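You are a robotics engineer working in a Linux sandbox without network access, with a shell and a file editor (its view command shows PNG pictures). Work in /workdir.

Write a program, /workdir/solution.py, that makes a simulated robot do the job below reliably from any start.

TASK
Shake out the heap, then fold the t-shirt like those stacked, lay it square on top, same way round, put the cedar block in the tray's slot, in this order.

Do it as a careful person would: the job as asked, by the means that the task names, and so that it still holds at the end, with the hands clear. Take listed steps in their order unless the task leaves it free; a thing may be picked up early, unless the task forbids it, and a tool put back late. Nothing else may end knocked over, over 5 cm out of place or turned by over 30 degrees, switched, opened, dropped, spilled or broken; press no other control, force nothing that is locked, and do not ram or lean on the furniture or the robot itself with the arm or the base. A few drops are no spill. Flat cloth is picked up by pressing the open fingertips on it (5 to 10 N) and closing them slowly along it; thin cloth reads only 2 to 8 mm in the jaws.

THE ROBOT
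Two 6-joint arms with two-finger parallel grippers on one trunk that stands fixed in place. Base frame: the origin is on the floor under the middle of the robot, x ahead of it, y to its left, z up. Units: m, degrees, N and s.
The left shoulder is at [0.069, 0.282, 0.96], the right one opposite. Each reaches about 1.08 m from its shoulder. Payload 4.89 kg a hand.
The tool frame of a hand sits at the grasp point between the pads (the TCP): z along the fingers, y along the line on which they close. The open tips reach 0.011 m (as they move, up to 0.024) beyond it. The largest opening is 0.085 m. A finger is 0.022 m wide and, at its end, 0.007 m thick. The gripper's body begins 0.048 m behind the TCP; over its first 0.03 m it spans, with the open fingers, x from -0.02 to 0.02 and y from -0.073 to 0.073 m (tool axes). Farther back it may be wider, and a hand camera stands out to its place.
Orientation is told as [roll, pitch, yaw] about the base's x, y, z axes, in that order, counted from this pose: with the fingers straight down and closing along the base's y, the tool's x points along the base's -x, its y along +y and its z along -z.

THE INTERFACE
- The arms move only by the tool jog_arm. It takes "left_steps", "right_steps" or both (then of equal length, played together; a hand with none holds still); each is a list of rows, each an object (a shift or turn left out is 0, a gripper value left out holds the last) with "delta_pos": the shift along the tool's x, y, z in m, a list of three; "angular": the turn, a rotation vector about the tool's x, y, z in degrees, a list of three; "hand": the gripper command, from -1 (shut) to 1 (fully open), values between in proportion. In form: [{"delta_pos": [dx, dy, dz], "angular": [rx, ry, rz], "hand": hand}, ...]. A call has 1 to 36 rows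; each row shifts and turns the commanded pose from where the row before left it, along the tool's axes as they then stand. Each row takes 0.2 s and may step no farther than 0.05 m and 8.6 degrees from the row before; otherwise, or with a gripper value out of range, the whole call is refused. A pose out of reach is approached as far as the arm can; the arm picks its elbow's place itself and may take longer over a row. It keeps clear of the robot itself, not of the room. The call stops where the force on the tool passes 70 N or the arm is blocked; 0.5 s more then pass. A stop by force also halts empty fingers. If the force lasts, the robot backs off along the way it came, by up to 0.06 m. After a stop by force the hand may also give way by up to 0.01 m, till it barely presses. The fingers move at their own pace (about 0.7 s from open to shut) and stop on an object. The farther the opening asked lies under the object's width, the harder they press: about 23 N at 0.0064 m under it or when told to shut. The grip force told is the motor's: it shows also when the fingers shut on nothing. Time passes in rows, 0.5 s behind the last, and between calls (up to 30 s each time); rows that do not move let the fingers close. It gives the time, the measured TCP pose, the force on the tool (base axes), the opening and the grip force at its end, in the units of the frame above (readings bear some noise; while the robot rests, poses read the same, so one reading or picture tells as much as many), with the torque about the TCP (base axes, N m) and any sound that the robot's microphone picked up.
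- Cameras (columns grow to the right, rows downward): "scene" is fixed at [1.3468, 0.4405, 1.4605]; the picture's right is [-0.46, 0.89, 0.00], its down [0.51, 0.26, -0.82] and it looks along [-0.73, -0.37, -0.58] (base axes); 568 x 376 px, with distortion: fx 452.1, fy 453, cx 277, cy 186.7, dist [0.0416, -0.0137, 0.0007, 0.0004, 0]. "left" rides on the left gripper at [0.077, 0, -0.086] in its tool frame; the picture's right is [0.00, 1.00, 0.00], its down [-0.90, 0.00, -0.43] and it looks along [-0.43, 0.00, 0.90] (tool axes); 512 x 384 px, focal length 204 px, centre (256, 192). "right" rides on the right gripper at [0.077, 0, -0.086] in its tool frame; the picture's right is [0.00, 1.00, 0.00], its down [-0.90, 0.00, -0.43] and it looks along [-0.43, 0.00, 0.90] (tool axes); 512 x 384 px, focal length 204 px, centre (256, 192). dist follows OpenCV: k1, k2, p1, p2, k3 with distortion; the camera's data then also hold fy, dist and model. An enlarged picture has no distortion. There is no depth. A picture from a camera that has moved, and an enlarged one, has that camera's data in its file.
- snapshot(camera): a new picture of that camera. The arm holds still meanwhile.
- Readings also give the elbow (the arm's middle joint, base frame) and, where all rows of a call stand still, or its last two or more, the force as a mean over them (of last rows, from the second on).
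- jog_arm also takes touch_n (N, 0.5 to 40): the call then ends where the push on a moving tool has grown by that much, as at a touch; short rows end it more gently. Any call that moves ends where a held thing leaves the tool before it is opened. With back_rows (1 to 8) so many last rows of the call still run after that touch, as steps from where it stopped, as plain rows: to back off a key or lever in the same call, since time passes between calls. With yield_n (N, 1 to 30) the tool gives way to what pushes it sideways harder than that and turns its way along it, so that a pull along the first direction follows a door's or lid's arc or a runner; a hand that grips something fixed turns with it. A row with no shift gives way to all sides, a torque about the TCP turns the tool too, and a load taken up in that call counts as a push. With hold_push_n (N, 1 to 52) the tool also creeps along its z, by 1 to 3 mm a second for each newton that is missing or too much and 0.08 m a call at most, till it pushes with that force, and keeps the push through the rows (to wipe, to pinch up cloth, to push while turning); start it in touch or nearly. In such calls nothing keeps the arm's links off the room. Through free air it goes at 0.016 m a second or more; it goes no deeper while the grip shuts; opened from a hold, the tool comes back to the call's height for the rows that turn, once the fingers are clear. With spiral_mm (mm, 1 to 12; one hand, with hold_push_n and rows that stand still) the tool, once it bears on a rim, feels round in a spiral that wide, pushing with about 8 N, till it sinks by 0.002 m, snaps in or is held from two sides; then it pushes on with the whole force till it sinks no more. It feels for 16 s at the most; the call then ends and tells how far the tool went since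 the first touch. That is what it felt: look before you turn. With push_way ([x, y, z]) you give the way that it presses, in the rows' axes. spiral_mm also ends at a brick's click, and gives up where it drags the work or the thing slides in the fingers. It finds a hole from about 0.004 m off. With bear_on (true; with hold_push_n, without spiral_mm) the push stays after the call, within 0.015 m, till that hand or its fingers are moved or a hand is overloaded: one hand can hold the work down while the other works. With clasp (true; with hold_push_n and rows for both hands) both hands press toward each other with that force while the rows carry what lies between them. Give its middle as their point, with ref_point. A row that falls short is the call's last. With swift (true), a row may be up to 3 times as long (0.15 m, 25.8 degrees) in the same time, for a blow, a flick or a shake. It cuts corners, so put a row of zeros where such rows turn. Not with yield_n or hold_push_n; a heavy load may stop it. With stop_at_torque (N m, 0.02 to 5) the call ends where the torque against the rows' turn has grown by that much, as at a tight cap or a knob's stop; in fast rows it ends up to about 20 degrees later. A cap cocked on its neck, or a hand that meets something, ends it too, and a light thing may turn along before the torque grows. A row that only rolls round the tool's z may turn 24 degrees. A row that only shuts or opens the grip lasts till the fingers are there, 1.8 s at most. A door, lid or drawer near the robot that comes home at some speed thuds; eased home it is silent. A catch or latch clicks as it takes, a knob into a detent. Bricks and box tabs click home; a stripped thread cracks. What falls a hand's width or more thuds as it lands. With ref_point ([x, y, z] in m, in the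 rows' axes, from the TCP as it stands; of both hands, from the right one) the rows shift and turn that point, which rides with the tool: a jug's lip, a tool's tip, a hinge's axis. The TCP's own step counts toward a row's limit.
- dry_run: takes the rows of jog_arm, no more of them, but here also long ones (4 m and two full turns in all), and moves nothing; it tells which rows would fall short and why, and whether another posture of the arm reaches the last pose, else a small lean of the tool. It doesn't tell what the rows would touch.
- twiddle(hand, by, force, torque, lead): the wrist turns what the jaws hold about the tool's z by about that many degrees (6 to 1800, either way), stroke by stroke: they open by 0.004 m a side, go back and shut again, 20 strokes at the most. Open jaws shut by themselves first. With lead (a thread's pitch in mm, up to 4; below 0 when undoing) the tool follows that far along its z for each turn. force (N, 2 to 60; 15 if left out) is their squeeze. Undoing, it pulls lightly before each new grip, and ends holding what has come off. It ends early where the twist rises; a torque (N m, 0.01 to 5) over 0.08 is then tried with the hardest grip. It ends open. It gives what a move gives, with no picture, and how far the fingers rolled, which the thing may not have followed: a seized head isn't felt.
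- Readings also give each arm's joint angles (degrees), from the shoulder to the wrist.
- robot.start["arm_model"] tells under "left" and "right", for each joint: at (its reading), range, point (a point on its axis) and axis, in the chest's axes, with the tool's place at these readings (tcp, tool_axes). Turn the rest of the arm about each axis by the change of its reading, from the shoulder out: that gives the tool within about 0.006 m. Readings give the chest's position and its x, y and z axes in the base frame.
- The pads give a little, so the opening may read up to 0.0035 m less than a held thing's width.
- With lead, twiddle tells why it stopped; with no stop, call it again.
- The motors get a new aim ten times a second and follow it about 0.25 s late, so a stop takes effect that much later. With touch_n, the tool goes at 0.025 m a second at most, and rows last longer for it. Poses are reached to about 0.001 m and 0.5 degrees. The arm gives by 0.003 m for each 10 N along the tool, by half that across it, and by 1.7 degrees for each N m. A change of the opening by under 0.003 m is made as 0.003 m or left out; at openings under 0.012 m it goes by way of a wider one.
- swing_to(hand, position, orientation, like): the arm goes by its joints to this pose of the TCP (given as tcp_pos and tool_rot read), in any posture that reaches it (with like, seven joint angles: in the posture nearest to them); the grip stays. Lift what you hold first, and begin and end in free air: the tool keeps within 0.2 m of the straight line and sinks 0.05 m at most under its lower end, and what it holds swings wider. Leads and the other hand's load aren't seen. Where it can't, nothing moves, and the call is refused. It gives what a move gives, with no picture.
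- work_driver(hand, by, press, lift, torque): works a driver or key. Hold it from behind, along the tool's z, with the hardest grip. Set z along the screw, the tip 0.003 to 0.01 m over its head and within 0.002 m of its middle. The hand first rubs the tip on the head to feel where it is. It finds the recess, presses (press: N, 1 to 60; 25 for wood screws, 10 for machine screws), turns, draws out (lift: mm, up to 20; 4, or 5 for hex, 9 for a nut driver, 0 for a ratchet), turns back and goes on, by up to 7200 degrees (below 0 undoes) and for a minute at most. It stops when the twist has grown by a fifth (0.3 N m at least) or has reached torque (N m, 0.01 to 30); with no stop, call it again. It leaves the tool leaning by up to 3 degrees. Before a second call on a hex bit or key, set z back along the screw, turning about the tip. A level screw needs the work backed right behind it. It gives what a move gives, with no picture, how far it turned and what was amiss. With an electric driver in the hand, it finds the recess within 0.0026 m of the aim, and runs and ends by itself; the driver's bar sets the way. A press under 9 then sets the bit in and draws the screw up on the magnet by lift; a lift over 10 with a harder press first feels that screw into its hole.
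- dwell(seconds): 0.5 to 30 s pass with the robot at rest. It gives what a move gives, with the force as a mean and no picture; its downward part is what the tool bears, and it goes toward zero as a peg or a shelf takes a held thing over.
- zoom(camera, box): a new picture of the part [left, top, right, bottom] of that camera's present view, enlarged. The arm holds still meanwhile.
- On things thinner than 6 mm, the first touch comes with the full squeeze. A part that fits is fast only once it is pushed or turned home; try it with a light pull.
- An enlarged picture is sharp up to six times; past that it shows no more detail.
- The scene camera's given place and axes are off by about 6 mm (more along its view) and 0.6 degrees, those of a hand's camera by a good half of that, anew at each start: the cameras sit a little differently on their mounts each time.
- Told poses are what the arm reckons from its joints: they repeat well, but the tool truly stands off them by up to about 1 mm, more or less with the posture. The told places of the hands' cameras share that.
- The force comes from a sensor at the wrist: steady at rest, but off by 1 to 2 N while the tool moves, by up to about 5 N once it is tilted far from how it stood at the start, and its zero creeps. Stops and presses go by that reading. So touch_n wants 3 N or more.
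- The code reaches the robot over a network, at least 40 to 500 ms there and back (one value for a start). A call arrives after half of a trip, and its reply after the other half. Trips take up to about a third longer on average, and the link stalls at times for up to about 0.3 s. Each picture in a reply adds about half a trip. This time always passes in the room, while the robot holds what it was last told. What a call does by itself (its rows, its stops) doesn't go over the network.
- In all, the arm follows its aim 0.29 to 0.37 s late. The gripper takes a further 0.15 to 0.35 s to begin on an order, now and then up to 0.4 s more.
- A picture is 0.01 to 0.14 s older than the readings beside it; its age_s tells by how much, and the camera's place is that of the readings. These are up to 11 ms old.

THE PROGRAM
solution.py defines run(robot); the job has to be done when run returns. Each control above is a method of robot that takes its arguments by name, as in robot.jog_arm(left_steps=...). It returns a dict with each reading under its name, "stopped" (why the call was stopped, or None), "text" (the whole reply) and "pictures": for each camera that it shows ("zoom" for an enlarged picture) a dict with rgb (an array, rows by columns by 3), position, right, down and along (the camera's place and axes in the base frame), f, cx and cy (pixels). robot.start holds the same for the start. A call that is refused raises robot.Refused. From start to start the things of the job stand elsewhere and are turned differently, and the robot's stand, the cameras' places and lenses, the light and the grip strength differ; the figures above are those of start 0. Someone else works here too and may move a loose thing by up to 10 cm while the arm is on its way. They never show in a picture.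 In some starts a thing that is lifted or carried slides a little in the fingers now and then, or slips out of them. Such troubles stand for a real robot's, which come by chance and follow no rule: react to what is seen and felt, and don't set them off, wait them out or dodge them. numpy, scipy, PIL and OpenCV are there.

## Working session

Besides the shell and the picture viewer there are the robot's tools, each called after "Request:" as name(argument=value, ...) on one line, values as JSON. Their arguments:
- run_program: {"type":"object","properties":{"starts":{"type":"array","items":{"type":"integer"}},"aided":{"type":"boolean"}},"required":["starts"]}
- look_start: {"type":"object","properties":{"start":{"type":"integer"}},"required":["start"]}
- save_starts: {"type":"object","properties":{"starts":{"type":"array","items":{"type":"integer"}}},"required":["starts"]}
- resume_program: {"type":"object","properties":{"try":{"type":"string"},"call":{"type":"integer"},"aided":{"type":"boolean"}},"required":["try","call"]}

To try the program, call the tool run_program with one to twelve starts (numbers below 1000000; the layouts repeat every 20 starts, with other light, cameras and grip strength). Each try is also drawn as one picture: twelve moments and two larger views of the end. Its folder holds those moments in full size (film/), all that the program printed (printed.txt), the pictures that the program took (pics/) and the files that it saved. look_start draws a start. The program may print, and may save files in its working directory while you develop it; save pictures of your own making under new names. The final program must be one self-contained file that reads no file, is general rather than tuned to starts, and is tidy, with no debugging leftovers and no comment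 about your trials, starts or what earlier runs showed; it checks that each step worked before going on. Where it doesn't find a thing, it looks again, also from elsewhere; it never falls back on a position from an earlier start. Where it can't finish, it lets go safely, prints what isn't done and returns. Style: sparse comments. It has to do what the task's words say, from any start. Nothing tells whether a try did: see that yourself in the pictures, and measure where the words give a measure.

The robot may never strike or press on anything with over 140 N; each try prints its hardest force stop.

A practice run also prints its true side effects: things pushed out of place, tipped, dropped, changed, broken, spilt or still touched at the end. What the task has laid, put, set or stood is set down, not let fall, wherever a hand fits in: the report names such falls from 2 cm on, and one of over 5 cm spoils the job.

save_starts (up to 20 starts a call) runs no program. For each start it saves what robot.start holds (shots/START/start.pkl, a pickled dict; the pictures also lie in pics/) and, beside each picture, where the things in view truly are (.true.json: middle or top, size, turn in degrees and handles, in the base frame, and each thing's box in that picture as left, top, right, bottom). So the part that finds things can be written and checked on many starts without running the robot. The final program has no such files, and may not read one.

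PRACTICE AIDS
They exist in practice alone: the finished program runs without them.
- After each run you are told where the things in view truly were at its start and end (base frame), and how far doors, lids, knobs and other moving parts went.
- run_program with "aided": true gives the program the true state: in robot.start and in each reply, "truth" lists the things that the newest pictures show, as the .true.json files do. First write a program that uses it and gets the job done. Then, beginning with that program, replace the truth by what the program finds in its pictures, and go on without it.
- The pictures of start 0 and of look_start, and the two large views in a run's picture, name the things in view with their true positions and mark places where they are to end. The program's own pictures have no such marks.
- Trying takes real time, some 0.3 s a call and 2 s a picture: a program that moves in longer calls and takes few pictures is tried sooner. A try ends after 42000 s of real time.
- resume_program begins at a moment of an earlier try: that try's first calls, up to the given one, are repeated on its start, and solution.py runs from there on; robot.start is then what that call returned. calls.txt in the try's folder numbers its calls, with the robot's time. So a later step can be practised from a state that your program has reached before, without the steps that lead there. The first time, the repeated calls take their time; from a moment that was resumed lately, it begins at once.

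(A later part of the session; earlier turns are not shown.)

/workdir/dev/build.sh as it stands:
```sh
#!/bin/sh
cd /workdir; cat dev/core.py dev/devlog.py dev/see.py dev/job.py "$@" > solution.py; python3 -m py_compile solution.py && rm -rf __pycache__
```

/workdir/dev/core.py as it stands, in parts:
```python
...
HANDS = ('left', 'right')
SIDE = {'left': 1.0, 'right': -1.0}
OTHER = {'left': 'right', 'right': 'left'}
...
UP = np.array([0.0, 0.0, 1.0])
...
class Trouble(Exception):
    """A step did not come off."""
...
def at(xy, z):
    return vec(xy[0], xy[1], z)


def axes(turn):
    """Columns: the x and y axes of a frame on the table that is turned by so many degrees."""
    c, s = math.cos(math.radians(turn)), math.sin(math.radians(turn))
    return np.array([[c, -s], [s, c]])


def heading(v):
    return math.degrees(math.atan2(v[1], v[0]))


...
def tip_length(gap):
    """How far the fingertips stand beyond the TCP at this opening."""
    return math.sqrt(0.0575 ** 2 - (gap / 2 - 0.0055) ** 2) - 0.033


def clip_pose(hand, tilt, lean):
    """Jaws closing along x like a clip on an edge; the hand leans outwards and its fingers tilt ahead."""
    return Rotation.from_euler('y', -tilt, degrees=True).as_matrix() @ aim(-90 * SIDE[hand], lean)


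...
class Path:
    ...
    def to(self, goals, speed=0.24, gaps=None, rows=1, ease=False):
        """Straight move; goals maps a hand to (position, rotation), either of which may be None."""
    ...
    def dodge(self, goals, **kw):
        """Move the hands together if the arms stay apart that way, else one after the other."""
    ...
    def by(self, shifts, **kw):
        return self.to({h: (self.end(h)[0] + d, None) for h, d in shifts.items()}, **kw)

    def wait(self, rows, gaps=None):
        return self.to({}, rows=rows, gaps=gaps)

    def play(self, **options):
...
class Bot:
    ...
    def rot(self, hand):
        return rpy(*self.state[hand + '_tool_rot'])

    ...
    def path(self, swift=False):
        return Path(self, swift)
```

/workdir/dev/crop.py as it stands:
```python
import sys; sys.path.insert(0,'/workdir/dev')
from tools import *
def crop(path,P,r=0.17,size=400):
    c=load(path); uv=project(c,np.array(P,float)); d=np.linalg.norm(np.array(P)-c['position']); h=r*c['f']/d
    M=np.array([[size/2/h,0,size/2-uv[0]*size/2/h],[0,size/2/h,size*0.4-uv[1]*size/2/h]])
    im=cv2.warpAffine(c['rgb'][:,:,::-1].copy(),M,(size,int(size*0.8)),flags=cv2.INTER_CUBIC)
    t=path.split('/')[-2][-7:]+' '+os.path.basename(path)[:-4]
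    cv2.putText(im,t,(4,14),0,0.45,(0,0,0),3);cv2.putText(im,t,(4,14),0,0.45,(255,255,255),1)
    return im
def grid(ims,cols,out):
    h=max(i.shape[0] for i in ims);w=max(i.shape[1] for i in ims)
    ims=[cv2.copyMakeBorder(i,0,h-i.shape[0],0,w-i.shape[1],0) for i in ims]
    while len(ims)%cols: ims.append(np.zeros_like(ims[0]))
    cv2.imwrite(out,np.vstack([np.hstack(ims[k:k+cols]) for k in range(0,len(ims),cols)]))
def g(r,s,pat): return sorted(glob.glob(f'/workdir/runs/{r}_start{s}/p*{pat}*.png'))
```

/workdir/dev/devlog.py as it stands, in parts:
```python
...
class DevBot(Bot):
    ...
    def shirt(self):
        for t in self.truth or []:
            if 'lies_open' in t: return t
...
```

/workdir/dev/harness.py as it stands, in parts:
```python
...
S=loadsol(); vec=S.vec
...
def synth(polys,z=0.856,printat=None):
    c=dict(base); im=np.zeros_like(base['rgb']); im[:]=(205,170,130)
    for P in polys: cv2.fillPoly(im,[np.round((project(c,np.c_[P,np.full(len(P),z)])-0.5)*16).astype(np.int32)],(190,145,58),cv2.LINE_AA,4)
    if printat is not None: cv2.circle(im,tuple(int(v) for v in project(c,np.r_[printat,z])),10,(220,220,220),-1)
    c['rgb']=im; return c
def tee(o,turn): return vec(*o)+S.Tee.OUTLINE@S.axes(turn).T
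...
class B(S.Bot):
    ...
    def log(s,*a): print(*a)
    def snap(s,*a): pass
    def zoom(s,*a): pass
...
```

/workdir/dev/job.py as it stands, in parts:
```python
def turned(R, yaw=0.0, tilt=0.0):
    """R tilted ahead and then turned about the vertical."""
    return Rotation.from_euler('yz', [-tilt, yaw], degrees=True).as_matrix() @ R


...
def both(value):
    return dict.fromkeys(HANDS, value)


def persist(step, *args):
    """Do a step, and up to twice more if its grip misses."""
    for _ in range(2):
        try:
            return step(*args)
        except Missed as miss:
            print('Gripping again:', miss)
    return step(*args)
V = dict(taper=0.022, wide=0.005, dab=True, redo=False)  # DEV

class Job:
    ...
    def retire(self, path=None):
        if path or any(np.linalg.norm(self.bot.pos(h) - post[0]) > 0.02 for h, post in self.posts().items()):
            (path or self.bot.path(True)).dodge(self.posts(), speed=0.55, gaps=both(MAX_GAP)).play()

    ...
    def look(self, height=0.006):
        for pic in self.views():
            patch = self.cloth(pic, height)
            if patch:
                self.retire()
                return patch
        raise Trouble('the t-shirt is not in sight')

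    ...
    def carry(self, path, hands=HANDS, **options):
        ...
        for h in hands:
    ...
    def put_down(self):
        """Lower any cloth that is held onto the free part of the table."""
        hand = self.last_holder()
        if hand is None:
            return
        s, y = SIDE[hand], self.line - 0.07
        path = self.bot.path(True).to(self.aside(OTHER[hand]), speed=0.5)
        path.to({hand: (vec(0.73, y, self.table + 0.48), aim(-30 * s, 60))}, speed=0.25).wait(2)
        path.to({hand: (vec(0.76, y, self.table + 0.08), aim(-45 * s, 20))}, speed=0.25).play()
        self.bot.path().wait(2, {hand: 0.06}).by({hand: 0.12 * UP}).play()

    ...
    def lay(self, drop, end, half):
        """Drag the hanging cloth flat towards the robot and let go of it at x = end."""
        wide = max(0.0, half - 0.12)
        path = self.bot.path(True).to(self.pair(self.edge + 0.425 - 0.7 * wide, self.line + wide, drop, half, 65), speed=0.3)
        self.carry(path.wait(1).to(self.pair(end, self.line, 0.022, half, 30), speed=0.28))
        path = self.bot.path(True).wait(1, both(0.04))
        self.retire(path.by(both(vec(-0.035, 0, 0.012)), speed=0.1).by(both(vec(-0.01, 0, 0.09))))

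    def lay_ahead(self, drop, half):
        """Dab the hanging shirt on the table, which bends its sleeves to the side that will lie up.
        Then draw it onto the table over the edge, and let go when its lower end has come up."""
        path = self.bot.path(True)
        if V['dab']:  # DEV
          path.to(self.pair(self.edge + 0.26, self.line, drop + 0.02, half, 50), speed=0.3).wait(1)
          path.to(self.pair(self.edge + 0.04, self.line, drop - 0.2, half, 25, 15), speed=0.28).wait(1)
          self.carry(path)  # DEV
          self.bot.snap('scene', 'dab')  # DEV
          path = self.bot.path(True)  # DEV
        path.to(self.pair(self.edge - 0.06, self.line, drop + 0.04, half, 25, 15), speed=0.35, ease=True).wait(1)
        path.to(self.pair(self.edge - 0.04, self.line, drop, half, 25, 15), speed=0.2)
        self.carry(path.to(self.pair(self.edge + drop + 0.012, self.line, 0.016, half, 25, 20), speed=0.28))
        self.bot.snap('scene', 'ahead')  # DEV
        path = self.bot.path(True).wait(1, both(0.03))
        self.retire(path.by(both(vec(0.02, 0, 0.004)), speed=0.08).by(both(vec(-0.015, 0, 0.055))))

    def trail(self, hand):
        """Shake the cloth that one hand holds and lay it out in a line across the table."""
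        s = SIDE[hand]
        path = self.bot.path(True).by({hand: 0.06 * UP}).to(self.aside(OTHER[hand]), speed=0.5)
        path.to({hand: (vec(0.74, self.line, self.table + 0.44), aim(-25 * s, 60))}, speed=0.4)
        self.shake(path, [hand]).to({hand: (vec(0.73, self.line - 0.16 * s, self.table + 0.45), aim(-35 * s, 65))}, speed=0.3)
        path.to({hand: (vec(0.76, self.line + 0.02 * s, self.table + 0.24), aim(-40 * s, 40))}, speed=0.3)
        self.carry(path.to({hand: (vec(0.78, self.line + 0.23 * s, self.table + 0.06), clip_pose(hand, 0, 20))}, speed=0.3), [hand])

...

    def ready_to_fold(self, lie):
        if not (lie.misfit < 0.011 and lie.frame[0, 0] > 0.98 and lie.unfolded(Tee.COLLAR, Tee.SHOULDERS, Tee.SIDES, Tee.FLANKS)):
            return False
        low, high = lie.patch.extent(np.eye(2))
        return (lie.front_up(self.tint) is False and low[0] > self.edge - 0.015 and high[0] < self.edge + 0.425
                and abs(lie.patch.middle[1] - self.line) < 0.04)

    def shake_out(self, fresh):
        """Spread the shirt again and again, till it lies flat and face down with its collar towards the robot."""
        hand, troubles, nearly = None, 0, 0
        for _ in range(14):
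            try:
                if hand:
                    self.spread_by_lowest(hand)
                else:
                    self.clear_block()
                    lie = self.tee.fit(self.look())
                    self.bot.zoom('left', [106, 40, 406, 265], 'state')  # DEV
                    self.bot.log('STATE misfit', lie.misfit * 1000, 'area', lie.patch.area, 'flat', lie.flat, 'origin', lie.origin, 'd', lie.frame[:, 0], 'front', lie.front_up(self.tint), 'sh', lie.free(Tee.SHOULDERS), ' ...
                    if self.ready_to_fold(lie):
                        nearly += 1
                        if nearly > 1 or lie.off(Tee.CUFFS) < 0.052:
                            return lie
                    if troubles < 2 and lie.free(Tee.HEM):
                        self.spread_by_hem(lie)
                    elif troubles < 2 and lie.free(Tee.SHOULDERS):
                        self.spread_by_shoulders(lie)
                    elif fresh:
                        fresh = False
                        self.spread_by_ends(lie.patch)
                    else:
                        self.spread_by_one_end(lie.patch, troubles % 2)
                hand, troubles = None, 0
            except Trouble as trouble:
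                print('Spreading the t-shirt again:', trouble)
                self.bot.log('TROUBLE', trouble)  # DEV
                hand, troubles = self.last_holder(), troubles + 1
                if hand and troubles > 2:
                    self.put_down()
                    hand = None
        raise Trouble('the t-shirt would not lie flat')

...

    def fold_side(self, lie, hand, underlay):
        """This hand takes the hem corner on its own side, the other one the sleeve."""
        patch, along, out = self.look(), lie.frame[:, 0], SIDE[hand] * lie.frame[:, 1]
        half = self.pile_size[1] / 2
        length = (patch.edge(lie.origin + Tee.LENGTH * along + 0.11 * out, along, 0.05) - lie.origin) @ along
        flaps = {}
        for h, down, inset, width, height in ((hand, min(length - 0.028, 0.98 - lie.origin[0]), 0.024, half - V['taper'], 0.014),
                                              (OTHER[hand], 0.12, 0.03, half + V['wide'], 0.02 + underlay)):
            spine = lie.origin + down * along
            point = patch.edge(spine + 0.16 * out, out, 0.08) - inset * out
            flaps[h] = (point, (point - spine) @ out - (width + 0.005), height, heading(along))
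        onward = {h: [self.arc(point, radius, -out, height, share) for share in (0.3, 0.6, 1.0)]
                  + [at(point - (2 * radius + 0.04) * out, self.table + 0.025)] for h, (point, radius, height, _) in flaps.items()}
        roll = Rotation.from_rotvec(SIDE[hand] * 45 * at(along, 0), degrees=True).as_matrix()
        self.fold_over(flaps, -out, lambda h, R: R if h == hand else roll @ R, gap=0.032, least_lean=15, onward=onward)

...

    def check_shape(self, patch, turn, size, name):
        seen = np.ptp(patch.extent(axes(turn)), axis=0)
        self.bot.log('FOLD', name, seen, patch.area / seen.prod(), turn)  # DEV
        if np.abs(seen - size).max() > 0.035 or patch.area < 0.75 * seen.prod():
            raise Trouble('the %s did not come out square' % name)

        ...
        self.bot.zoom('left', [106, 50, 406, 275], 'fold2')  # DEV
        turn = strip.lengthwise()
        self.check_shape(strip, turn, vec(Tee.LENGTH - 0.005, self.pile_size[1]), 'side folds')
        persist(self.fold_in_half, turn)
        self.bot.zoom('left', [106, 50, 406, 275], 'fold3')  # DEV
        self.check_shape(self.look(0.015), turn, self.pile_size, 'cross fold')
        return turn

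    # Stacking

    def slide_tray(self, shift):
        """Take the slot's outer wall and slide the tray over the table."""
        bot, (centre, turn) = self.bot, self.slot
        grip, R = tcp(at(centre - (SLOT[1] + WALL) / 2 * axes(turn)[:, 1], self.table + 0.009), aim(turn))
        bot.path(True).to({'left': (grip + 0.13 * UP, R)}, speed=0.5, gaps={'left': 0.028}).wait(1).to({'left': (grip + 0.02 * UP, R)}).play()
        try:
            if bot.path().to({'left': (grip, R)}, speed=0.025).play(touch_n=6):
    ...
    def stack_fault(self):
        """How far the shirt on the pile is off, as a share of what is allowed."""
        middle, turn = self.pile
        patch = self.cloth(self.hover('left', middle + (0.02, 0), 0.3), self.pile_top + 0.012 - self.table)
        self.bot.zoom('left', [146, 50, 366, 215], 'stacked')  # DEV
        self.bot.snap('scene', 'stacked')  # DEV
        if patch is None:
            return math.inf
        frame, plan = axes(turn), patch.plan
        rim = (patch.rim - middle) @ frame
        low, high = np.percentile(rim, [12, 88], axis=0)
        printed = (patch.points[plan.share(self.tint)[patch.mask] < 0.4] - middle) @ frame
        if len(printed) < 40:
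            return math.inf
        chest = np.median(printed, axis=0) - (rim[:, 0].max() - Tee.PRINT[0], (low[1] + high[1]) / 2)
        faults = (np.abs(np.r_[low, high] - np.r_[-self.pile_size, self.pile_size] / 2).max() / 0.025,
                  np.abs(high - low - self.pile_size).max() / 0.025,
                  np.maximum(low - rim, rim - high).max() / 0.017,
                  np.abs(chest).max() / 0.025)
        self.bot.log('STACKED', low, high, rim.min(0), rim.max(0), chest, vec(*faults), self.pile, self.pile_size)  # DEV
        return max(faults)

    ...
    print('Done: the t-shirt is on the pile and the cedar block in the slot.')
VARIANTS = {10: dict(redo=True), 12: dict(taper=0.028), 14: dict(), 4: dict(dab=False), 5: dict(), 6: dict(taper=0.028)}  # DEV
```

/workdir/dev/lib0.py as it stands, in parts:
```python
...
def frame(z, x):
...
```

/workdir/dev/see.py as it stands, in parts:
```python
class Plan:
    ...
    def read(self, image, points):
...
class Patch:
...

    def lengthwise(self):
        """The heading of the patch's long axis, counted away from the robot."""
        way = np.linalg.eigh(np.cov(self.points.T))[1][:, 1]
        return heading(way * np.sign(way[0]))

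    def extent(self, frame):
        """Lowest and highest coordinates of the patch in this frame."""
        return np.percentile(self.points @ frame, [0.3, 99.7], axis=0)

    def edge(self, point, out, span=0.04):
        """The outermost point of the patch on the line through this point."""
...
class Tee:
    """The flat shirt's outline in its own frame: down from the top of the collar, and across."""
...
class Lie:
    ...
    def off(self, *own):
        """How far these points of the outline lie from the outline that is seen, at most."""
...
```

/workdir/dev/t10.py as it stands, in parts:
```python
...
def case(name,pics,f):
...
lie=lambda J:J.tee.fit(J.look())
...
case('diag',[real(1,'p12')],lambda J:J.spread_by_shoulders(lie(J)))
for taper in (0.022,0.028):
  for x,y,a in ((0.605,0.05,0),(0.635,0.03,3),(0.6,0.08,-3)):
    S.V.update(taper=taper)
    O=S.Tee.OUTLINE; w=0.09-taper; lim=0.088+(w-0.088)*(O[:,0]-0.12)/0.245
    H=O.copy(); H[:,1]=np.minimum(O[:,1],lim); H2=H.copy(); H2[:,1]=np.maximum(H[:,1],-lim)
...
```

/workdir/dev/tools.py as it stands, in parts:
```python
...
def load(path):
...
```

```bash
cd /workdir/dev; python3 - <<'E'
import json,numpy as np
for n in range(20):
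    T={}
    for c in ['scene','left','right']:
        for t in json.load(open(f'/workdir/shots/{n}/pics/000_{c}.true.json'))['things']: T[t['name']]=t
    b=T.get('cedar block'); s=T.get("tray's slot")
    if not b or not s: print(n,'-'); continue
    a=np.radians(b['yaw']+90); near=b['centre'][1]+abs(0.035*np.sin(a))+abs(0.016*np.cos(a))
    p=s['top']; t=np.radians(s['yaw']+90); wall=p[1]-0.04+np.tan(t)*(0.73-p[0])
    print(n,'block',np.round(b['centre'][:2],3),b['yaw'],'near %.3f wall %.3f gap %.3f mid %.3f'%(near,wall,wall-near,(wall+near)/2))
E
python3 - <<'E'
import sys; sys.path.insert(0,'/workdir/dev')
from crop import *
ims=[]
for s in (10,14,5,6,12):
    for pat in ('dab','ahead'):
        ims.append(crop(g('011',s,pat)[0],(0.76,0.05,0.93),0.33,400))
grid(ims,4,'/workdir/dev/a.png')
E
```

```text
0 block [ 0.726 -0.266] -108.0 near -0.240 wall 0.361 gap 0.601 mid 0.060
1 block [ 0.704 -0.244] -66.0 near -0.215 wall 0.331 gap 0.546 mid 0.058
2 block [ 0.709 -0.27 ] -120.0 near -0.239 wall 0.356 gap 0.595 mid 0.059
3 block [ 0.72  -0.248] -103.0 near -0.225 wall 0.346 gap 0.570 mid 0.061
4 block [ 0.721 -0.262] -61.0 near -0.231 wall 0.353 gap 0.584 mid 0.061
5 block [ 0.703 -0.238] -89.0 near -0.221 wall 0.344 gap 0.565 mid 0.061
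6 block [ 0.737 -0.242] -62.0 near -0.211 wall 0.311 gap 0.522 mid 0.050
7 block [ 0.713 -0.248] -107.0 near -0.222 wall 0.356 gap 0.579 mid 0.067
8 block [ 0.71  -0.234] -75.0 near -0.209 wall 0.329 gap 0.538 mid 0.060
9 block [ 0.706 -0.246] -94.0 near -0.228 wall 0.359 gap 0.586 mid 0.066
10 block [ 0.734 -0.266] -91.0 near -0.249 wall 0.348 gap 0.597 mid 0.049
11 block [ 0.715 -0.269] -93.0 near -0.251 wall 0.314 gap 0.565 mid 0.031
12 block [ 0.708 -0.229] -93.0 near -0.211 wall 0.329 gap 0.540 mid 0.059
13 block [ 0.713 -0.249] -88.0 near -0.232 wall 0.352 gap 0.584 mid 0.060
14 block [ 0.728 -0.24 ] -85.0 near -0.221 wall 0.353 gap 0.574 mid 0.066
15 block [ 0.699 -0.245] -86.0 near -0.227 wall 0.355 gap 0.581 mid 0.064
16 block [ 0.734 -0.243] -100.0 near -0.221 wall 0.335 gap 0.556 mid 0.057
17 block [ 0.716 -0.232] -67.0 near -0.204 wall 0.355 gap 0.558 mid 0.076
18 block [ 0.73 -0.24] -64.0 near -0.210 wall 0.330 gap 0.541 mid 0.060
19 block [ 0.728 -0.238] -114.0 near -0.209 wall 0.350 gap 0.560 mid 0.071
```

View /workdir/dev/a.png

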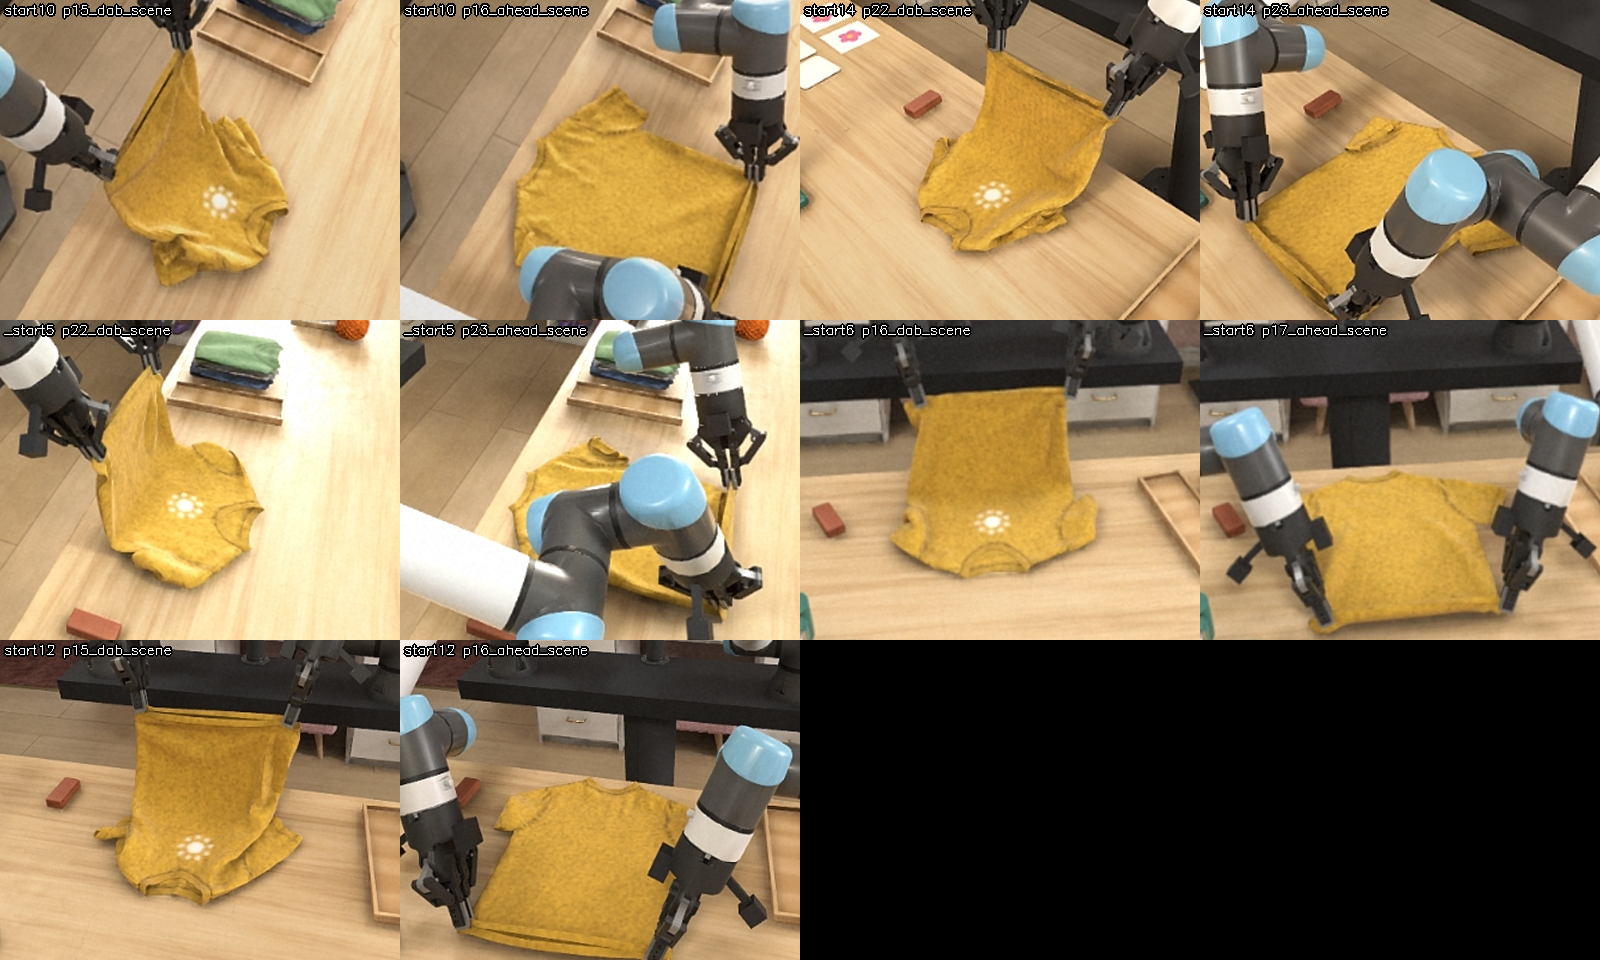

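```bash
cd /workdir/dev; cp job.py job_011.py; cp see.py see_011.py; python3 - <<'E'
s=open('job.py').read()
def rep(a,b,n=1):
    global s
    assert s.count(a)==n,(a,s.count(a)); s=s.replace(a,b)
rep("V = dict(taper=0.022, wide=0.005, dab=True, redo=False)","V = dict(dab=True, redo=False, brush=0.006)")
# brush
rep('''    def ready_to_fold(self, lie):
''','''    def brush_sleeves(self, lie):
        """Sweep the open fingertips outwards just above the back, which unrolls a sleeve that lies on it."""
        def poses(down, across, height):
            return {h: (at(lie.origin + lie.frame @ (down, SIDE[h] * across), self.table + height + tip_length(0.045)),
                        turned(clip_pose(h, 0, 0), heading(lie.frame[:, 0]))) for h in HANDS}

        path = self.bot.path(True).dodge(poses(0.11, 0.08, 0.05), speed=0.55, gaps=both(0.045))
        path.wait(1).to(poses(0.11, 0.08, V['brush']), speed=0.12).wait(1).to(poses(0.125, 0.215, V['brush']), speed=0.12)
        self.retire(path.wait(1).by(both(0.06 * UP)))

    def ready_to_fold(self, lie):
''')
rep("hand, troubles, nearly = None, 0, 0\n        for _ in range(14):","hand, troubles, brushed = None, 0, 0\n        for _ in range(20):")
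rep('''                    if self.ready_to_fold(lie):
                        nearly += 1
                        if nearly > 1 or lie.off(Tee.CUFFS) < 0.052:
                            return lie
                    if troubles < 2''','''                    if self.ready_to_fold(lie):
                        if lie.off(Tee.CUFFS) < (0.02, 0.048, math.inf)[brushed]:
                            return lie
                        brushed += 1
                        self.brush_sleeves(lie)
                        continue
                    if troubles < 2''')
rep("                hand, troubles = None, 0\n","                hand, troubles, brushed = None, 0, 0\n")
# lay_ahead offset
a=s.index("    def lay_ahead"); b=s.index("    def trail")
blk=s[a:b].replace("self.line,","y,").replace("        path = self.bot.path(True)\n        if V['dab']","        path, y = self.bot.path(True), self.line + 0.01\n        if V['dab']")
s=s[:a]+blk+s[b:]
# folds
rep('''        self.carry(path)
        self.bot.snap('scene', 'over')  # DEV
        path = bot.path(True)
        for gap in (0.015, 0.03):
            path.by(both(at(0.008 * way, 0)), gaps=both(gap))
''','''        path.play()
        self.bot.snap('scene', 'over')  # DEV
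        path = bot.path(True)
        for gap in (0.015, 0.03):
            path.by({h: at(0.008 * way, 0.006 * abs(bot.rot(h)[2, 1]) * rise) for h in HANDS}, gaps=both(gap))
'''.replace(" * rise",""))
a=s.index("    def fold_side"); b=s.index("        onward = {h: [self.arc")
s=s[:a]+'''    def fold_side(self, lie, hand, underlay, taper):
        """This hand takes the hem corner on its own side, the other one the sleeve."""
        patch, along, out = self.look(), lie.frame[:, 0], SIDE[hand] * lie.frame[:, 1]
        half, own = self.pile_size[1] / 2, lie.own(patch.points)
        length = (patch.edge(lie.origin + Tee.LENGTH * along + 0.11 * out, along, 0.05) - lie.origin) @ along
        sleeve = own[(SIDE[hand] * own[:, 1] > Tee.HALF + 0.01) & (own[:, 0] < 0.2), 0]
        sleeve = np.clip(sleeve.mean() if len(sleeve) else 0, 0.095, 0.12)
        flaps = {}
        for h, down, inset, width, height in ((hand, min(length - 0.028, 0.98 - lie.origin[0]), 0.024, half - taper, 0.015),
                                              (OTHER[hand], sleeve, 0.03, half - 0.005, 0.02 + underlay)):
            spine = lie.origin + down * along
            point = patch.edge(spine + 0.16 * out, out, 0.08) - inset * out
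            flaps[h] = (point, (point - spine) @ out - (width + 0.005), height, heading(along))
'''+s[b:]
a=s.index("    def check_shape"); b=s.index("    # Stacking")
s=s[:a]+'''    def check_strip(self, lie):
        own = lie.own(self.look().points)
        bands = [own[np.abs(own[:, 0] - down) < 0.01, 1] for down in (0.06, 0.1, 0.14, 0.19, 0.27, 0.34)]
        sides = np.array([(band.max(), -band.min()) if len(band) else (0, 0) for band in bands]) - self.pile_size[1] / 2
        self.bot.log('FOLD sides', sides.T, np.ptp(own[:, 0]))  # DEV
        if sides.max() > 0.016 or sides.sum(1).max() > 0.018 or sides[:4].sum(1).mean() < -0.032 or sides.sum(1).min() < -0.06:
            self.bot.log('FOLD would be refused')  # DEV
            return  # DEV
            raise Trouble('the side folds did not come out straight')

    def check_square(self, turn):
        patch = self.look(0.015)
        size = np.ptp(patch.extent(axes(turn)), axis=0)
        self.bot.log('FOLD cross', size, patch.area / size.prod(), turn)  # DEV
        if np.abs(size - self.pile_size).max() > 0.035 or patch.area < 0.8 * size.prod():
            raise Trouble('the cross fold did not come out square')

    def fold(self, lie):
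        """Fold the sides in and the hem up to the collar; gives the heading of the folded shirt."""
        turn = heading(lie.frame[:, 0])
        persist(self.fold_side, lie, 'left', 0.0, 0.024)
        self.look()  # DEV
        self.bot.zoom('left', [106, 50, 406, 275], 'fold1')  # DEV
        persist(self.fold_side, lie, 'right', 0.008, 0.013)
        self.check_strip(lie)
        self.bot.zoom('left', [106, 50, 406, 275], 'fold2')  # DEV
        persist(self.fold_in_half, turn)
        self.bot.zoom('left', [106, 50, 406, 275], 'fold3')  # DEV
        self.check_square(turn)
        return turn

'''+s[b:]
rep("np.abs(chest).max() / 0.025)","np.abs(chest / (0.04, 0.02)).max())")
a=s.index("VARIANTS = ")
s=s[:a]+"VARIANTS = {13: dict(dab=False), 16: dict(dab=False), 9: dict(brush=0.0045), 17: dict(brush=0.0045)}  # DEV\n"
open('job.py','w').write(s)
s=open('see.py').read()
a=s.index("    def lengthwise"); b=s.index("    def extent"); s=s[:a]+s[b:]
open('see.py','w').write(s)
s=open('t10.py').read()
s=s.replace("for taper in (0.022,0.028):","for taper in (0.018,):").replace("    S.V.update(taper=taper)\n","")
s+='''
for x,y,a in ((0.605,0.05,0),(0.64,0.02,5),(0.64,0.09,-4)): case('brush',[synth([tee((x,y),a)])],lambda J:J.brush_sleeves(lie(J)))
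'''
open('t10.py','w').write(s)
E
./build.sh; python3 t10.py | grep -v postures | tr '\n' ' ' | fold -w 200; sed -n '/def fold_over/,/def fold_side/p' job.py
```

```text
== ends    t=24.6 calls=8 == ends7    t=24.8 calls=8 == hem    t=22.0 calls=9 == hem swap    t=36.6 calls=13 == hem again    t=22.0 calls=9 == hem again swap    t=37.2 calls=13 == hem near swap    t=3
6.6 calls=13 == diag    t=18.8 calls=8 == fold FOLD sides [[ 0.003  0.001 -0.001 -0.006 -0.01  -0.016]  [ 0.001 -0.001 -0.003 -0.006 -0.012 -0.015]] 0.3865846087999874 FOLD cross [0.196 0.174] 1.01611
51407626072 0.3192366059138232    t=36.0 calls=13 == fold FOLD sides [[ 0.005  0.001 -0.002 -0.004 -0.011 -0.015]  [ 0.002 -0.    -0.003 -0.005 -0.011 -0.015]] 0.38674798214162753 FOLD cross [0.197 0.
174] 1.0114582800657852 3.1609738283478266    t=35.8 calls=13 == fold FOLD sides [[ 0.004  0.002 -0.002 -0.004 -0.01  -0.014]  [ 0.003 -0.001 -0.003 -0.006 -0.012 -0.016]] 0.3875509641260025 FOLD cros
s [0.197 0.174] 1.0115888370309825 -2.961155274682601    t=36.0 calls=13 == stack    t=13.8 calls=5 == put_down left    t=15.2 calls=7 == put_down right    t=16.2 calls=7 == views [0.72 0.12 1.25] [ 0
.6  -0.25  1.18] [0.72 0.12 1.25] [ 0.6  -0.25  1.18] [0.74 0.35 1.25] [ 0.6  -0.25  1.18] [0.74 0.35 1.25] [ 0.74 -0.35  1.25]    t=4.0 calls=4 == clear    t=20.8 calls=8 == one end    t=32.2 calls=1
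2 == one end    t=31.6 calls=12 == block aside    t=10.6 calls=8 == brush    t=5.4 calls=2 == brush    t=5.4 calls=2 == brush    t=5.4 calls=2     def fold_over(self, flaps, way, finish, **options):
        """flaps: hand -> (point, its distance from the fold, height at the end, yaw). Turns the flap over;
        finish gives a hand's last rotation from its first."""
        bot = self.bot
        self.pinch({h: (flap[0], -way, flap[3]) for h, flap in flaps.items()}, **options)
        start = {h: bot.rot(h) for h in HANDS}
        path = bot.path()
        for share in np.linspace(0, 1, 10)[1:]:
            path.to({h: tcp(self.arc(point, radius, way, height, share), blend(start[h], finish(h, start[h]), share))
                     for h, (point, radius, height, _) in flaps.items()}, speed=0.17)
        path.play()
        self.bot.snap('scene', 'over')  # DEV
        path = bot.path(True)
        for gap in (0.015, 0.03):
            path.by({h: at(0.008 * way, 0.006 * abs(bot.rot(h)[2, 1])) for h in HANDS}, gaps=both(gap))
        path.wait(1, both(0.03)).by(both(at(0.025 * way, 0.004)), speed=0.08)
        self.retire(path.by(both(vec(-0.025, 0, 0.05))))

    def fold_side(self, lie, hand, underlay, taper):
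```

```bash
cd /workdir/dev; sed -i 's/self.pair(self.edge + drop + 0.012, y,/self.pair(self.edge + drop + 0.002, y,/' job.py; sed -n '/def lay_ahead/,/def trail/p' job.py; ./build.sh
```

```text
    def lay_ahead(self, drop, half):
        """Dab the hanging shirt on the table, which bends its sleeves to the side that will lie up.
        Then draw it onto the table over the edge, and let go when its lower end has come up."""
        path, y = self.bot.path(True), self.line + 0.01
        if V['dab']:  # DEV
          path.to(self.pair(self.edge + 0.26, y, drop + 0.02, half, 50), speed=0.3).wait(1)
          path.to(self.pair(self.edge + 0.04, y, drop - 0.2, half, 25, 15), speed=0.28).wait(1)
          self.carry(path)  # DEV
          self.bot.snap('scene', 'dab')  # DEV
          path = self.bot.path(True)  # DEV
        path.to(self.pair(self.edge - 0.06, y, drop + 0.04, half, 25, 15), speed=0.35, ease=True).wait(1)
        path.to(self.pair(self.edge - 0.04, y, drop, half, 25, 15), speed=0.2)
        self.carry(path.to(self.pair(self.edge + drop + 0.002, y, 0.016, half, 25, 20), speed=0.28))
        self.bot.snap('scene', 'ahead')  # DEV
        path = self.bot.path(True).wait(1, both(0.03))
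        self.retire(path.by(both(vec(0.02, 0, 0.004)), speed=0.08).by(both(vec(-0.015, 0, 0.055))))

    def trail(self, hand):
```

Request:
run_program(starts=[13,16,9,17,15,18], aided=true)

```text
start 13: the program ran to its end; ended at 247 s after 130 calls; force stops 0; side effects: none; picture: runs/012_start13/film.png
truly, at the start (base frame, m): yellow t-shirt middle [0.821, 0.065, 0.887], its own corners (two of the hem, then the upper outer ends) [[0.888, 0.097, 0.854], [0.819, 0.099, 0.852], [0.757, 0.137, 0.855], [0.856, -0.025, 0.855]], the middle of its top edge [0.758, 0.02, 0.859], 18% lying open; cedar block middle [0.713, -0.249, 0.86], turned -88.0 degrees; tray's slot top [0.76, 0.393, 0.858], turned -89.0 degrees; folded green t-shirt middle [0.759, 0.544, 0.909], turned -89.0 degrees; wooden tray middle [0.758, 0.502, 0.859], turned -89.0 degrees; folded white t-shirt middle [0.76, 0.55, 0.888], turned -88.0 degrees
truly, at the end (base frame, m): yellow t-shirt middle [0.75, 0.543, 0.93], its own corners (two of the hem, then the upper outer ends) [[0.846, 0.614, 0.921], [0.827, 0.493, 0.935], [0.796, 0.528, 0.924], [0.793, 0.528, 0.931]], the middle of its top edge [0.851, 0.553, 0.922], 32% lying open; cedar block middle [0.763, 0.391, 0.868], turned -90.0 degrees; tray's slot top [0.762, 0.389, 0.858], turned -90.0 degrees; eyelet press lever middle [1.045, -0.23, 1.149], turned to -0.0 degrees (shut 0.0, open 50.0)
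truly, parts that move: eyelet press lever turns from 0 (shut) to 50 (open) degrees: -0 at the start, -0 to -0 on the way, -0 at the end; work table second drawer slides from 0 (shut) to 296 (open) mm: 0 at the start, 0 to 0 on the way, 0 at the end; work table third drawer slides from 0 (shut) to 296 (open) mm: 0 at the start, 0 to 0 on the way, 0 at the end; eyelet press ram slides from 0 (shut) to 22 (open) mm: -0 at the start, -0 to -0 on the way, -0 at the end; label printer power switch turns from -7 (shut) to 7 (open) degrees: -7 at the start, -7 to -7 on the way, -7 at the end; label printer lid turns from 0 (shut) to 100 (open) degrees: -0 at the start, -0 to -0 on the way, -0 at the end; heat press heat dial turns from 0 (shut) to 180 (open) degrees: 0 at the start, 0 to 0 on the way, 0 at the end
Done: the t-shirt is on the pile and the cedar block in the slot.

start 16: the program ran to its end; ended at 292 s after 113 calls; force stops 0; side effects: child tee is still touched; picture: runs/012_start16/film.png
truly, at the start (base frame, m): yellow t-shirt middle [0.819, 0.076, 0.887], its own corners (two of the hem, then the upper outer ends) [[0.752, 0.043, 0.854], [0.821, 0.041, 0.852], [0.883, 0.003, 0.855], [0.784, 0.165, 0.855]], the middle of its top edge [0.882, 0.12, 0.859], 18% lying open; cedar block middle [0.734, -0.243, 0.86], turned -100.0 degrees; tray's slot top [0.764, 0.37, 0.858], turned -98.0 degrees
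truly, at the end (base frame, m): yellow t-shirt middle [0.766, 0.058, 0.868], its own corners (two of the hem, then the upper outer ends) [[0.755, -0.017, 0.853], [0.781, -0.191, 0.889], [0.778, 0.072, 0.851], [0.8, 0.26, 0.852]], the middle of its top edge [0.671, 0.135, 0.852], 45% lying open; cedar block middle [0.734, -0.243, 0.86], turned -100.0 degrees; tray's slot top [0.764, 0.37, 0.858], turned -98.0 degrees; wooden tray middle [0.778, 0.478, 0.859], turned -98.0 degrees; folded blue t-shirt middle [0.779, 0.518, 0.868], turned -99.0 degrees; folded green t-shirt middle [0.784, 0.519, 0.909], turned -97.0 degrees; folded white t-shirt middle [0.785, 0.524, 0.888], turned -96.0 degrees; eyelet press ram middle [1.07, -0.23, 0.959], slid to -0.0 (shut 0.0, open 0.022); eyelet press lever middle [1.045, -0.23, 1.149], turned to -0.0 degrees (shut 0.0, open 50.0)
truly, parts that move: eyelet press lever turns from 0 (shut) to 50 (open) degrees: -0 at the start, -0 to -0 on the way, -0 at the end; work table second drawer slides from 0 (shut) to 296 (open) mm: 0 at the start, 0 to 0 on the way, 0 at the end; work table third drawer slides from 0 (shut) to 296 (open) mm: 0 at the start, 0 to 0 on the way, 0 at the end; eyelet press ram slides from 0 (shut) to 22 (open) mm: -0 at the start, -0 to -0 on the way, -0 at the end; parcel scale tare button slides from 0 (shut) to 2 (open) mm: -0 at the start, -0 to -0 on the way, -0 at the end; label printer power switch turns from -7 (shut) to 7 (open) degrees: -7 at the start, -7 to -7 on the way, -7 at the end; label printer lid turns from 0 (shut) to 100 (open) degrees: -0 at the start, -0 to -0 on the way, -0 at the end; heat press heat dial turns from 0 (shut) to 180 (open) degrees: 0 at the start, 0 to 0 on the way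, 0 at the end
cap

start 9: the program ran to its end; ended at 290 s after 108 calls; force stops 1, the hardest at 91 N; side effects: none; picture: runs/012_start9/film.png
truly, at the start (base frame, m): yellow t-shirt middle [0.821, 0.065, 0.887], its own corners (two of the hem, then the upper outer ends) [[0.888, 0.097, 0.854], [0.819, 0.099, 0.852], [0.757, 0.137, 0.855], [0.856, -0.025, 0.855]], the middle of its top edge [0.758, 0.02, 0.859], 18% lying open; cedar block middle [0.706, -0.246, 0.86], turned -94.0 degrees; tray's slot top [0.78, 0.398, 0.858], turned -91.0 degrees
truly, at the end (base frame, m): yellow t-shirt middle [0.681, 0.012, 0.861], its own corners (two of the hem, then the upper outer ends) [[0.637, 0.236, 0.864], [0.727, 0.119, 0.852], [0.686, -0.152, 0.861], [0.795, 0.073, 0.851]], the middle of its top edge [0.709, -0.143, 0.852], 41% lying open; cedar block middle [0.706, -0.246, 0.86], turned -94.0 degrees; tray's slot top [0.78, 0.398, 0.858], turned -91.0 degrees; eyelet press lever middle [1.045, -0.23, 1.149], turned to -0.0 degrees (shut 0.0, open 50.0)
truly, parts that move: eyelet press lever turns from 0 (shut) to 50 (open) degrees: -0 at the start, -0 to -0 on the way, -0 at the end; work table second drawer slides from 0 (shut) to 296 (open) mm: 0 at the start, 0 to 0 on the way, 0 at the end; work table third drawer slides from 0 (shut) to 296 (open) mm: 0 at the start, 0 to 0 on the way, 0 at the end; eyelet press ram slides from 0 (shut) to 22 (open) mm: -0 at the start, -0 to -0 on the way, -0 at the end; label printer power switch turns from -7 (shut) to 7 (open) degrees: -7 at the start, -7 to -7 on the way, -7 at the end; heat press heat dial turns from 0 (shut) to 180 (open) degrees: 0 at the start, 0 to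 0 on the way, 0 at the end; label printer lid turns from 0 (shut) to 100 (open) degrees: -0 at the start, -0 to -0 on the way, -0 at the end; work table fourth drawer slides from 0 (shut) to 296 (open) mm: 0 at the start, 0 to 0 on the way, 0 at the end
cap

start 17: the program ran to its end; ended at 266 s after 103 calls; force stops 0; side effects: child tee is still touched; picture: runs/012_start17/film.png
truly, at the start (base frame, m): yellow t-shirt middle [0.819, 0.076, 0.887], its own corners (two of the hem, then the upper outer ends) [[0.752, 0.043, 0.854], [0.821, 0.041, 0.852], [0.883, 0.003, 0.855], [0.784, 0.165, 0.855]], the middle of its top edge [0.882, 0.12, 0.859], 18% lying open; cedar block middle [0.716, -0.232, 0.86], turned -67.0 degrees; tray's slot top [0.752, 0.391, 0.858], turned -100.0 degrees
truly, at the end (base frame, m): yellow t-shirt middle [0.776, 0.045, 0.865], its own corners (two of the hem, then the upper outer ends) [[0.779, -0.168, 0.881], [0.815, -0.046, 0.851], [0.799, 0.243, 0.851], [0.759, -0.008, 0.851]], the middle of its top edge [0.737, 0.172, 0.852], 41% lying open; cedar block middle [0.716, -0.234, 0.86], turned -66.0 degrees; tray's slot top [0.752, 0.391, 0.858], turned -100.0 degrees; wooden tray middle [0.77, 0.499, 0.859], turned -100.0 degrees; eyelet press ram middle [1.07, -0.23, 0.959], slid to -0.0 (shut 0.0, open 0.022); folded blue t-shirt middle [0.771, 0.54, 0.868], turned -101.0 degrees; folded green t-shirt middle [0.778, 0.54, 0.909], turned -99.0 degrees; folded white t-shirt middle [0.778, 0.545, 0.888], turned -98.0 degrees; blank coaster middle [0.82, -0.52, 0.852], turned 96.0 degrees; eyelet press lever middle [1.045, -0.23, 1.149], turned to -0.0 degrees (shut 0.0, open 50.0); heat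 press heat dial middle [0.97, -0.545, 0.888], turned to 0.0 degrees (shut 0.0, open 180.0); transfer sheet middle [0.69, -0.59, 0.851], its own corners [[0.74, -0.64, 0.85], [0.74, -0.54, 0.85], [0.64, -0.54, 0.85], [0.64, -0.64, 0.85]], 100% lying open; blank coaster middle [0.82, -0.625, 0.852], turned 93.0 degrees
truly, parts that move: eyelet press lever turns from 0 (shut) to 50 (open) degrees: -0 at the start, -0 to -0 on the way, -0 at the end; work table third drawer slides from 0 (shut) to 296 (open) mm: 0 at the start, 0 to 0 on the way, 0 at the end; work table second drawer slides from 0 (shut) to 296 (open) mm: 0 at the start, 0 to 0 on the way, 0 at the end; eyelet press ram slides from 0 (shut) to 22 (open) mm: -0 at the start, -0 to -0 on the way, -0 at the end; label printer power switch turns from -7 (shut) to 7 (open) degrees: -7 at the start, -7 to -7 on the way, -7 at the end; label printer lid turns from 0 (shut) to 100 (open) degrees: -0 at the start, -0 to -0 on the way, -0 at the end; heat press heat dial turns from 0 (shut) to 180 (open) degrees: 0 at the start, 0 to 0 on the way, 0 at the end; work table fourth drawer slides from 0 (shut) to 296 (open) mm: 0 at the start, 0 to 0 on the way, 0 at the end
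cap

start 15: the program ran to its end; ended at 301 s after 127 calls; force stops 0; side effects: child tee is still touched; picture: runs/012_start15/film.png
truly, at the start (base frame, m): yellow t-shirt middle [0.819, 0.076, 0.887], its own corners (two of the hem, then the upper outer ends) [[0.752, 0.043, 0.854], [0.821, 0.041, 0.852], [0.883, 0.003, 0.855], [0.784, 0.165, 0.855]], the middle of its top edge [0.882, 0.12, 0.859], 18% lying open; cedar block middle [0.699, -0.245, 0.86], turned -86.0 degrees; tray's slot top [0.754, 0.391, 0.858], turned -99.0 degrees
truly, at the end (base frame, m): yellow t-shirt middle [0.801, 0.064, 1.1], its own corners (two of the hem, then the upper outer ends) [[0.788, 0.219, 1.271], [0.786, -0.07, 1.273], [0.806, -0.087, 0.983], [0.808, 0.224, 0.978]], the middle of its top edge [0.788, 0.057, 0.92], 16% lying open; cedar block middle [0.699, -0.245, 0.86], turned -86.0 degrees; tray's slot top [0.754, 0.391, 0.858], turned -99.0 degrees; eyelet press lever middle [1.045, -0.23, 1.149], turned to -0.0 degrees (shut 0.0, open 50.0)
truly, parts that move: eyelet press lever turns from 0 (shut) to 50 (open) degrees: -0 at the start, -0 to -0 on the way, -0 at the end; work table third drawer slides from 0 (shut) to 296 (open) mm: 0 at the start, 0 to 0 on the way, 0 at the end; work table second drawer slides from 0 (shut) to 296 (open) mm: 0 at the start, 0 to 0 on the way, 0 at the end; eyelet press ram slides from 0 (shut) to 22 (open) mm: -0 at the start, -0 to -0 on the way, -0 at the end; label printer power switch turns from -7 (shut) to 7 (open) degrees: -7 at the start, -7 to -7 on the way, -7 at the end; label printer lid turns from 0 (shut) to 100 (open) degrees: -0 at the start, -0 to -0 on the way,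 -0 at the end; heat press heat dial turns from 0 (shut) to 180 (open) degrees: 0 at the start, 0 to 0 on the way, 0 at the end
cap

start 18: the program ran to its end; ended at 749 s after 702 calls; force stops 0; side effects: child tee on the floor; picture: runs/012_start18/film.png
truly, at the start (base frame, m): yellow t-shirt middle [0.821, 0.065, 0.887], its own corners (two of the hem, then the upper outer ends) [[0.888, 0.097, 0.854], [0.819, 0.099, 0.852], [0.757, 0.137, 0.855], [0.856, -0.025, 0.855]], the middle of its top edge [0.758, 0.02, 0.859], 18% lying open; cedar block middle [0.73, -0.24, 0.86], turned -64.0 degrees; tray's slot top [0.749, 0.369, 0.858], turned -94.0 degrees; folded green t-shirt middle [0.759, 0.519, 0.909], turned -94.0 degrees; wooden tray middle [0.756, 0.478, 0.859], turned -94.0 degrees; folded white t-shirt middle [0.761, 0.524, 0.888], turned -93.0 degrees; folded blue t-shirt middle [0.754, 0.518, 0.868], turned -95.0 degrees
truly, at the end (base frame, m): yellow t-shirt middle [0.6, -0.162, 0.019], its own corners (two of the hem, then the upper outer ends) [[0.56, -0.046, 0.005], [0.581, -0.038, 0.008], [0.592, -0.288, 0.025], [0.625, -0.144, 0.039]], the middle of its top edge [0.62, -0.291, 0.002], 31% lying open; cedar block middle [0.73, -0.24, 0.86], turned -64.0 degrees; tray's slot top [0.749, 0.369, 0.858], turned -94.0 degrees; eyelet press lever middle [1.045, -0.23, 1.149], turned to -0.0 degrees (shut 0.0, open 50.0)
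truly, parts that move: eyelet press lever turns from 0 (shut) to 50 (open) degrees: -0 at the start, -0 to -0 on the way, -0 at the end; work table second drawer slides from 0 (shut) to 296 (open) mm: 0 at the start, 0 to 0 on the way, 0 at the end; work table third drawer slides from 0 (shut) to 296 (open) mm: 0 at the start, 0 to 0 on the way, 0 at the end; eyelet press ram slides from 0 (shut) to 22 (open) mm: -0 at the start, -0 to -0 on the way, -0 at the end; label printer power switch turns from -7 (shut) to 7 (open) degrees: -7 at the start, -7 to -7 on the way, -7 at the end; heat press heat dial turns from 0 (shut) to 180 (open) degrees: 0 at the start, 0 to 0 on the way, 0 at the end; label printer lid turns from 0 (shut) to 100 (open) degrees: -0 at the start, -0 to -0 on the way, -0 at the end; work table fourth drawer slides from 0 (shut) to 296 (open) mm: 0 at the start, 0 to 0 on the way, 0 at the end
ain: the t-shirt is not in sight
Spreading the t-shirt again: the t-shirt is not in sight
Spreading the t-shirt again: the t-shirt is not in sight
Spreading the t-shirt again: the t-shirt is not in sight
Spreading the t-shirt again: the t-shirt is not in sight
Spreading the t-shirt again: the t-shirt is not in sight
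Spreading the t-shirt again: the t-shirt is not in sight
Spreading the t-shirt again: the t-shirt is not in sight
Starting over with the t-shirt: the t-shirt would not lie flat
Spreading the t-shirt again: the t-shirt is not in sight
Spreading the t-shirt again: the t-shirt is not in sight
Spreading the t-shirt again: the t-shirt is not in sight
Spreading the t-shirt again: the t-shirt is not in sight
Spreading the t-shirt again: the t-shirt is not in sight
Spreading the t-shirt again: the t-shirt is not in sight
Spreading the t-shirt again: the t-shirt is not in sight
Spreading the t-shirt again: the t-shirt is not in sight
Spreading the t-shirt again: the t-shirt is not in sight
Spreading the t-shirt again: the t-shirt is not in sight
Spreading the t-shirt again: the t-shirt is not in sight
Spreading the t-shirt again: the t-shirt is not in sight
Spreading the t-shirt again: the t-shirt is not in sight
Spreading the t-shirt again: the t-shirt is not in sight
Spreading the t-shirt again: the t-shirt is not in sight
Spreading the t-shirt again: the t-shirt is not in sight
Spreading the t-shirt again: the t-shirt is not in sight
Spreading the t-shirt again: the t-shirt is not in sight
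Spreading the t-shirt again: the t-shirt is not in sight
Spreading the t-shirt again: the t-shirt is not in sight
Starting over with the t-shirt: the t-shirt would not lie flat
Spreading the t-shirt again: the t-shirt is not in sight
Spreading the t-shirt again: the t-shirt is not in sight
Spreading the t-shirt again: the t-shirt is not in sight
Spreading the t-shirt again: the t-shirt is not in sight
Spreading the t-shirt again: the t-shirt is not in sight
Spreading the t-shirt again: the t-shirt is not in sight
Spreading the t-shirt again: the t-shirt is not in sight
Spreading the t-shirt again: the t-shirt is not in sight
Spreading the t-shirt again: the t-shirt is not in sight
Spreading the t-shirt again: the t-shirt is not in sight
Spreading the t-shirt again: the t-shirt is not in sight
Spreading the t-shirt again: the t-shirt is not in sight
Spreading the t-shirt again: the t-shirt is not in sight
Spreading the t-shirt again: the t-shirt is not in sight
cap
```

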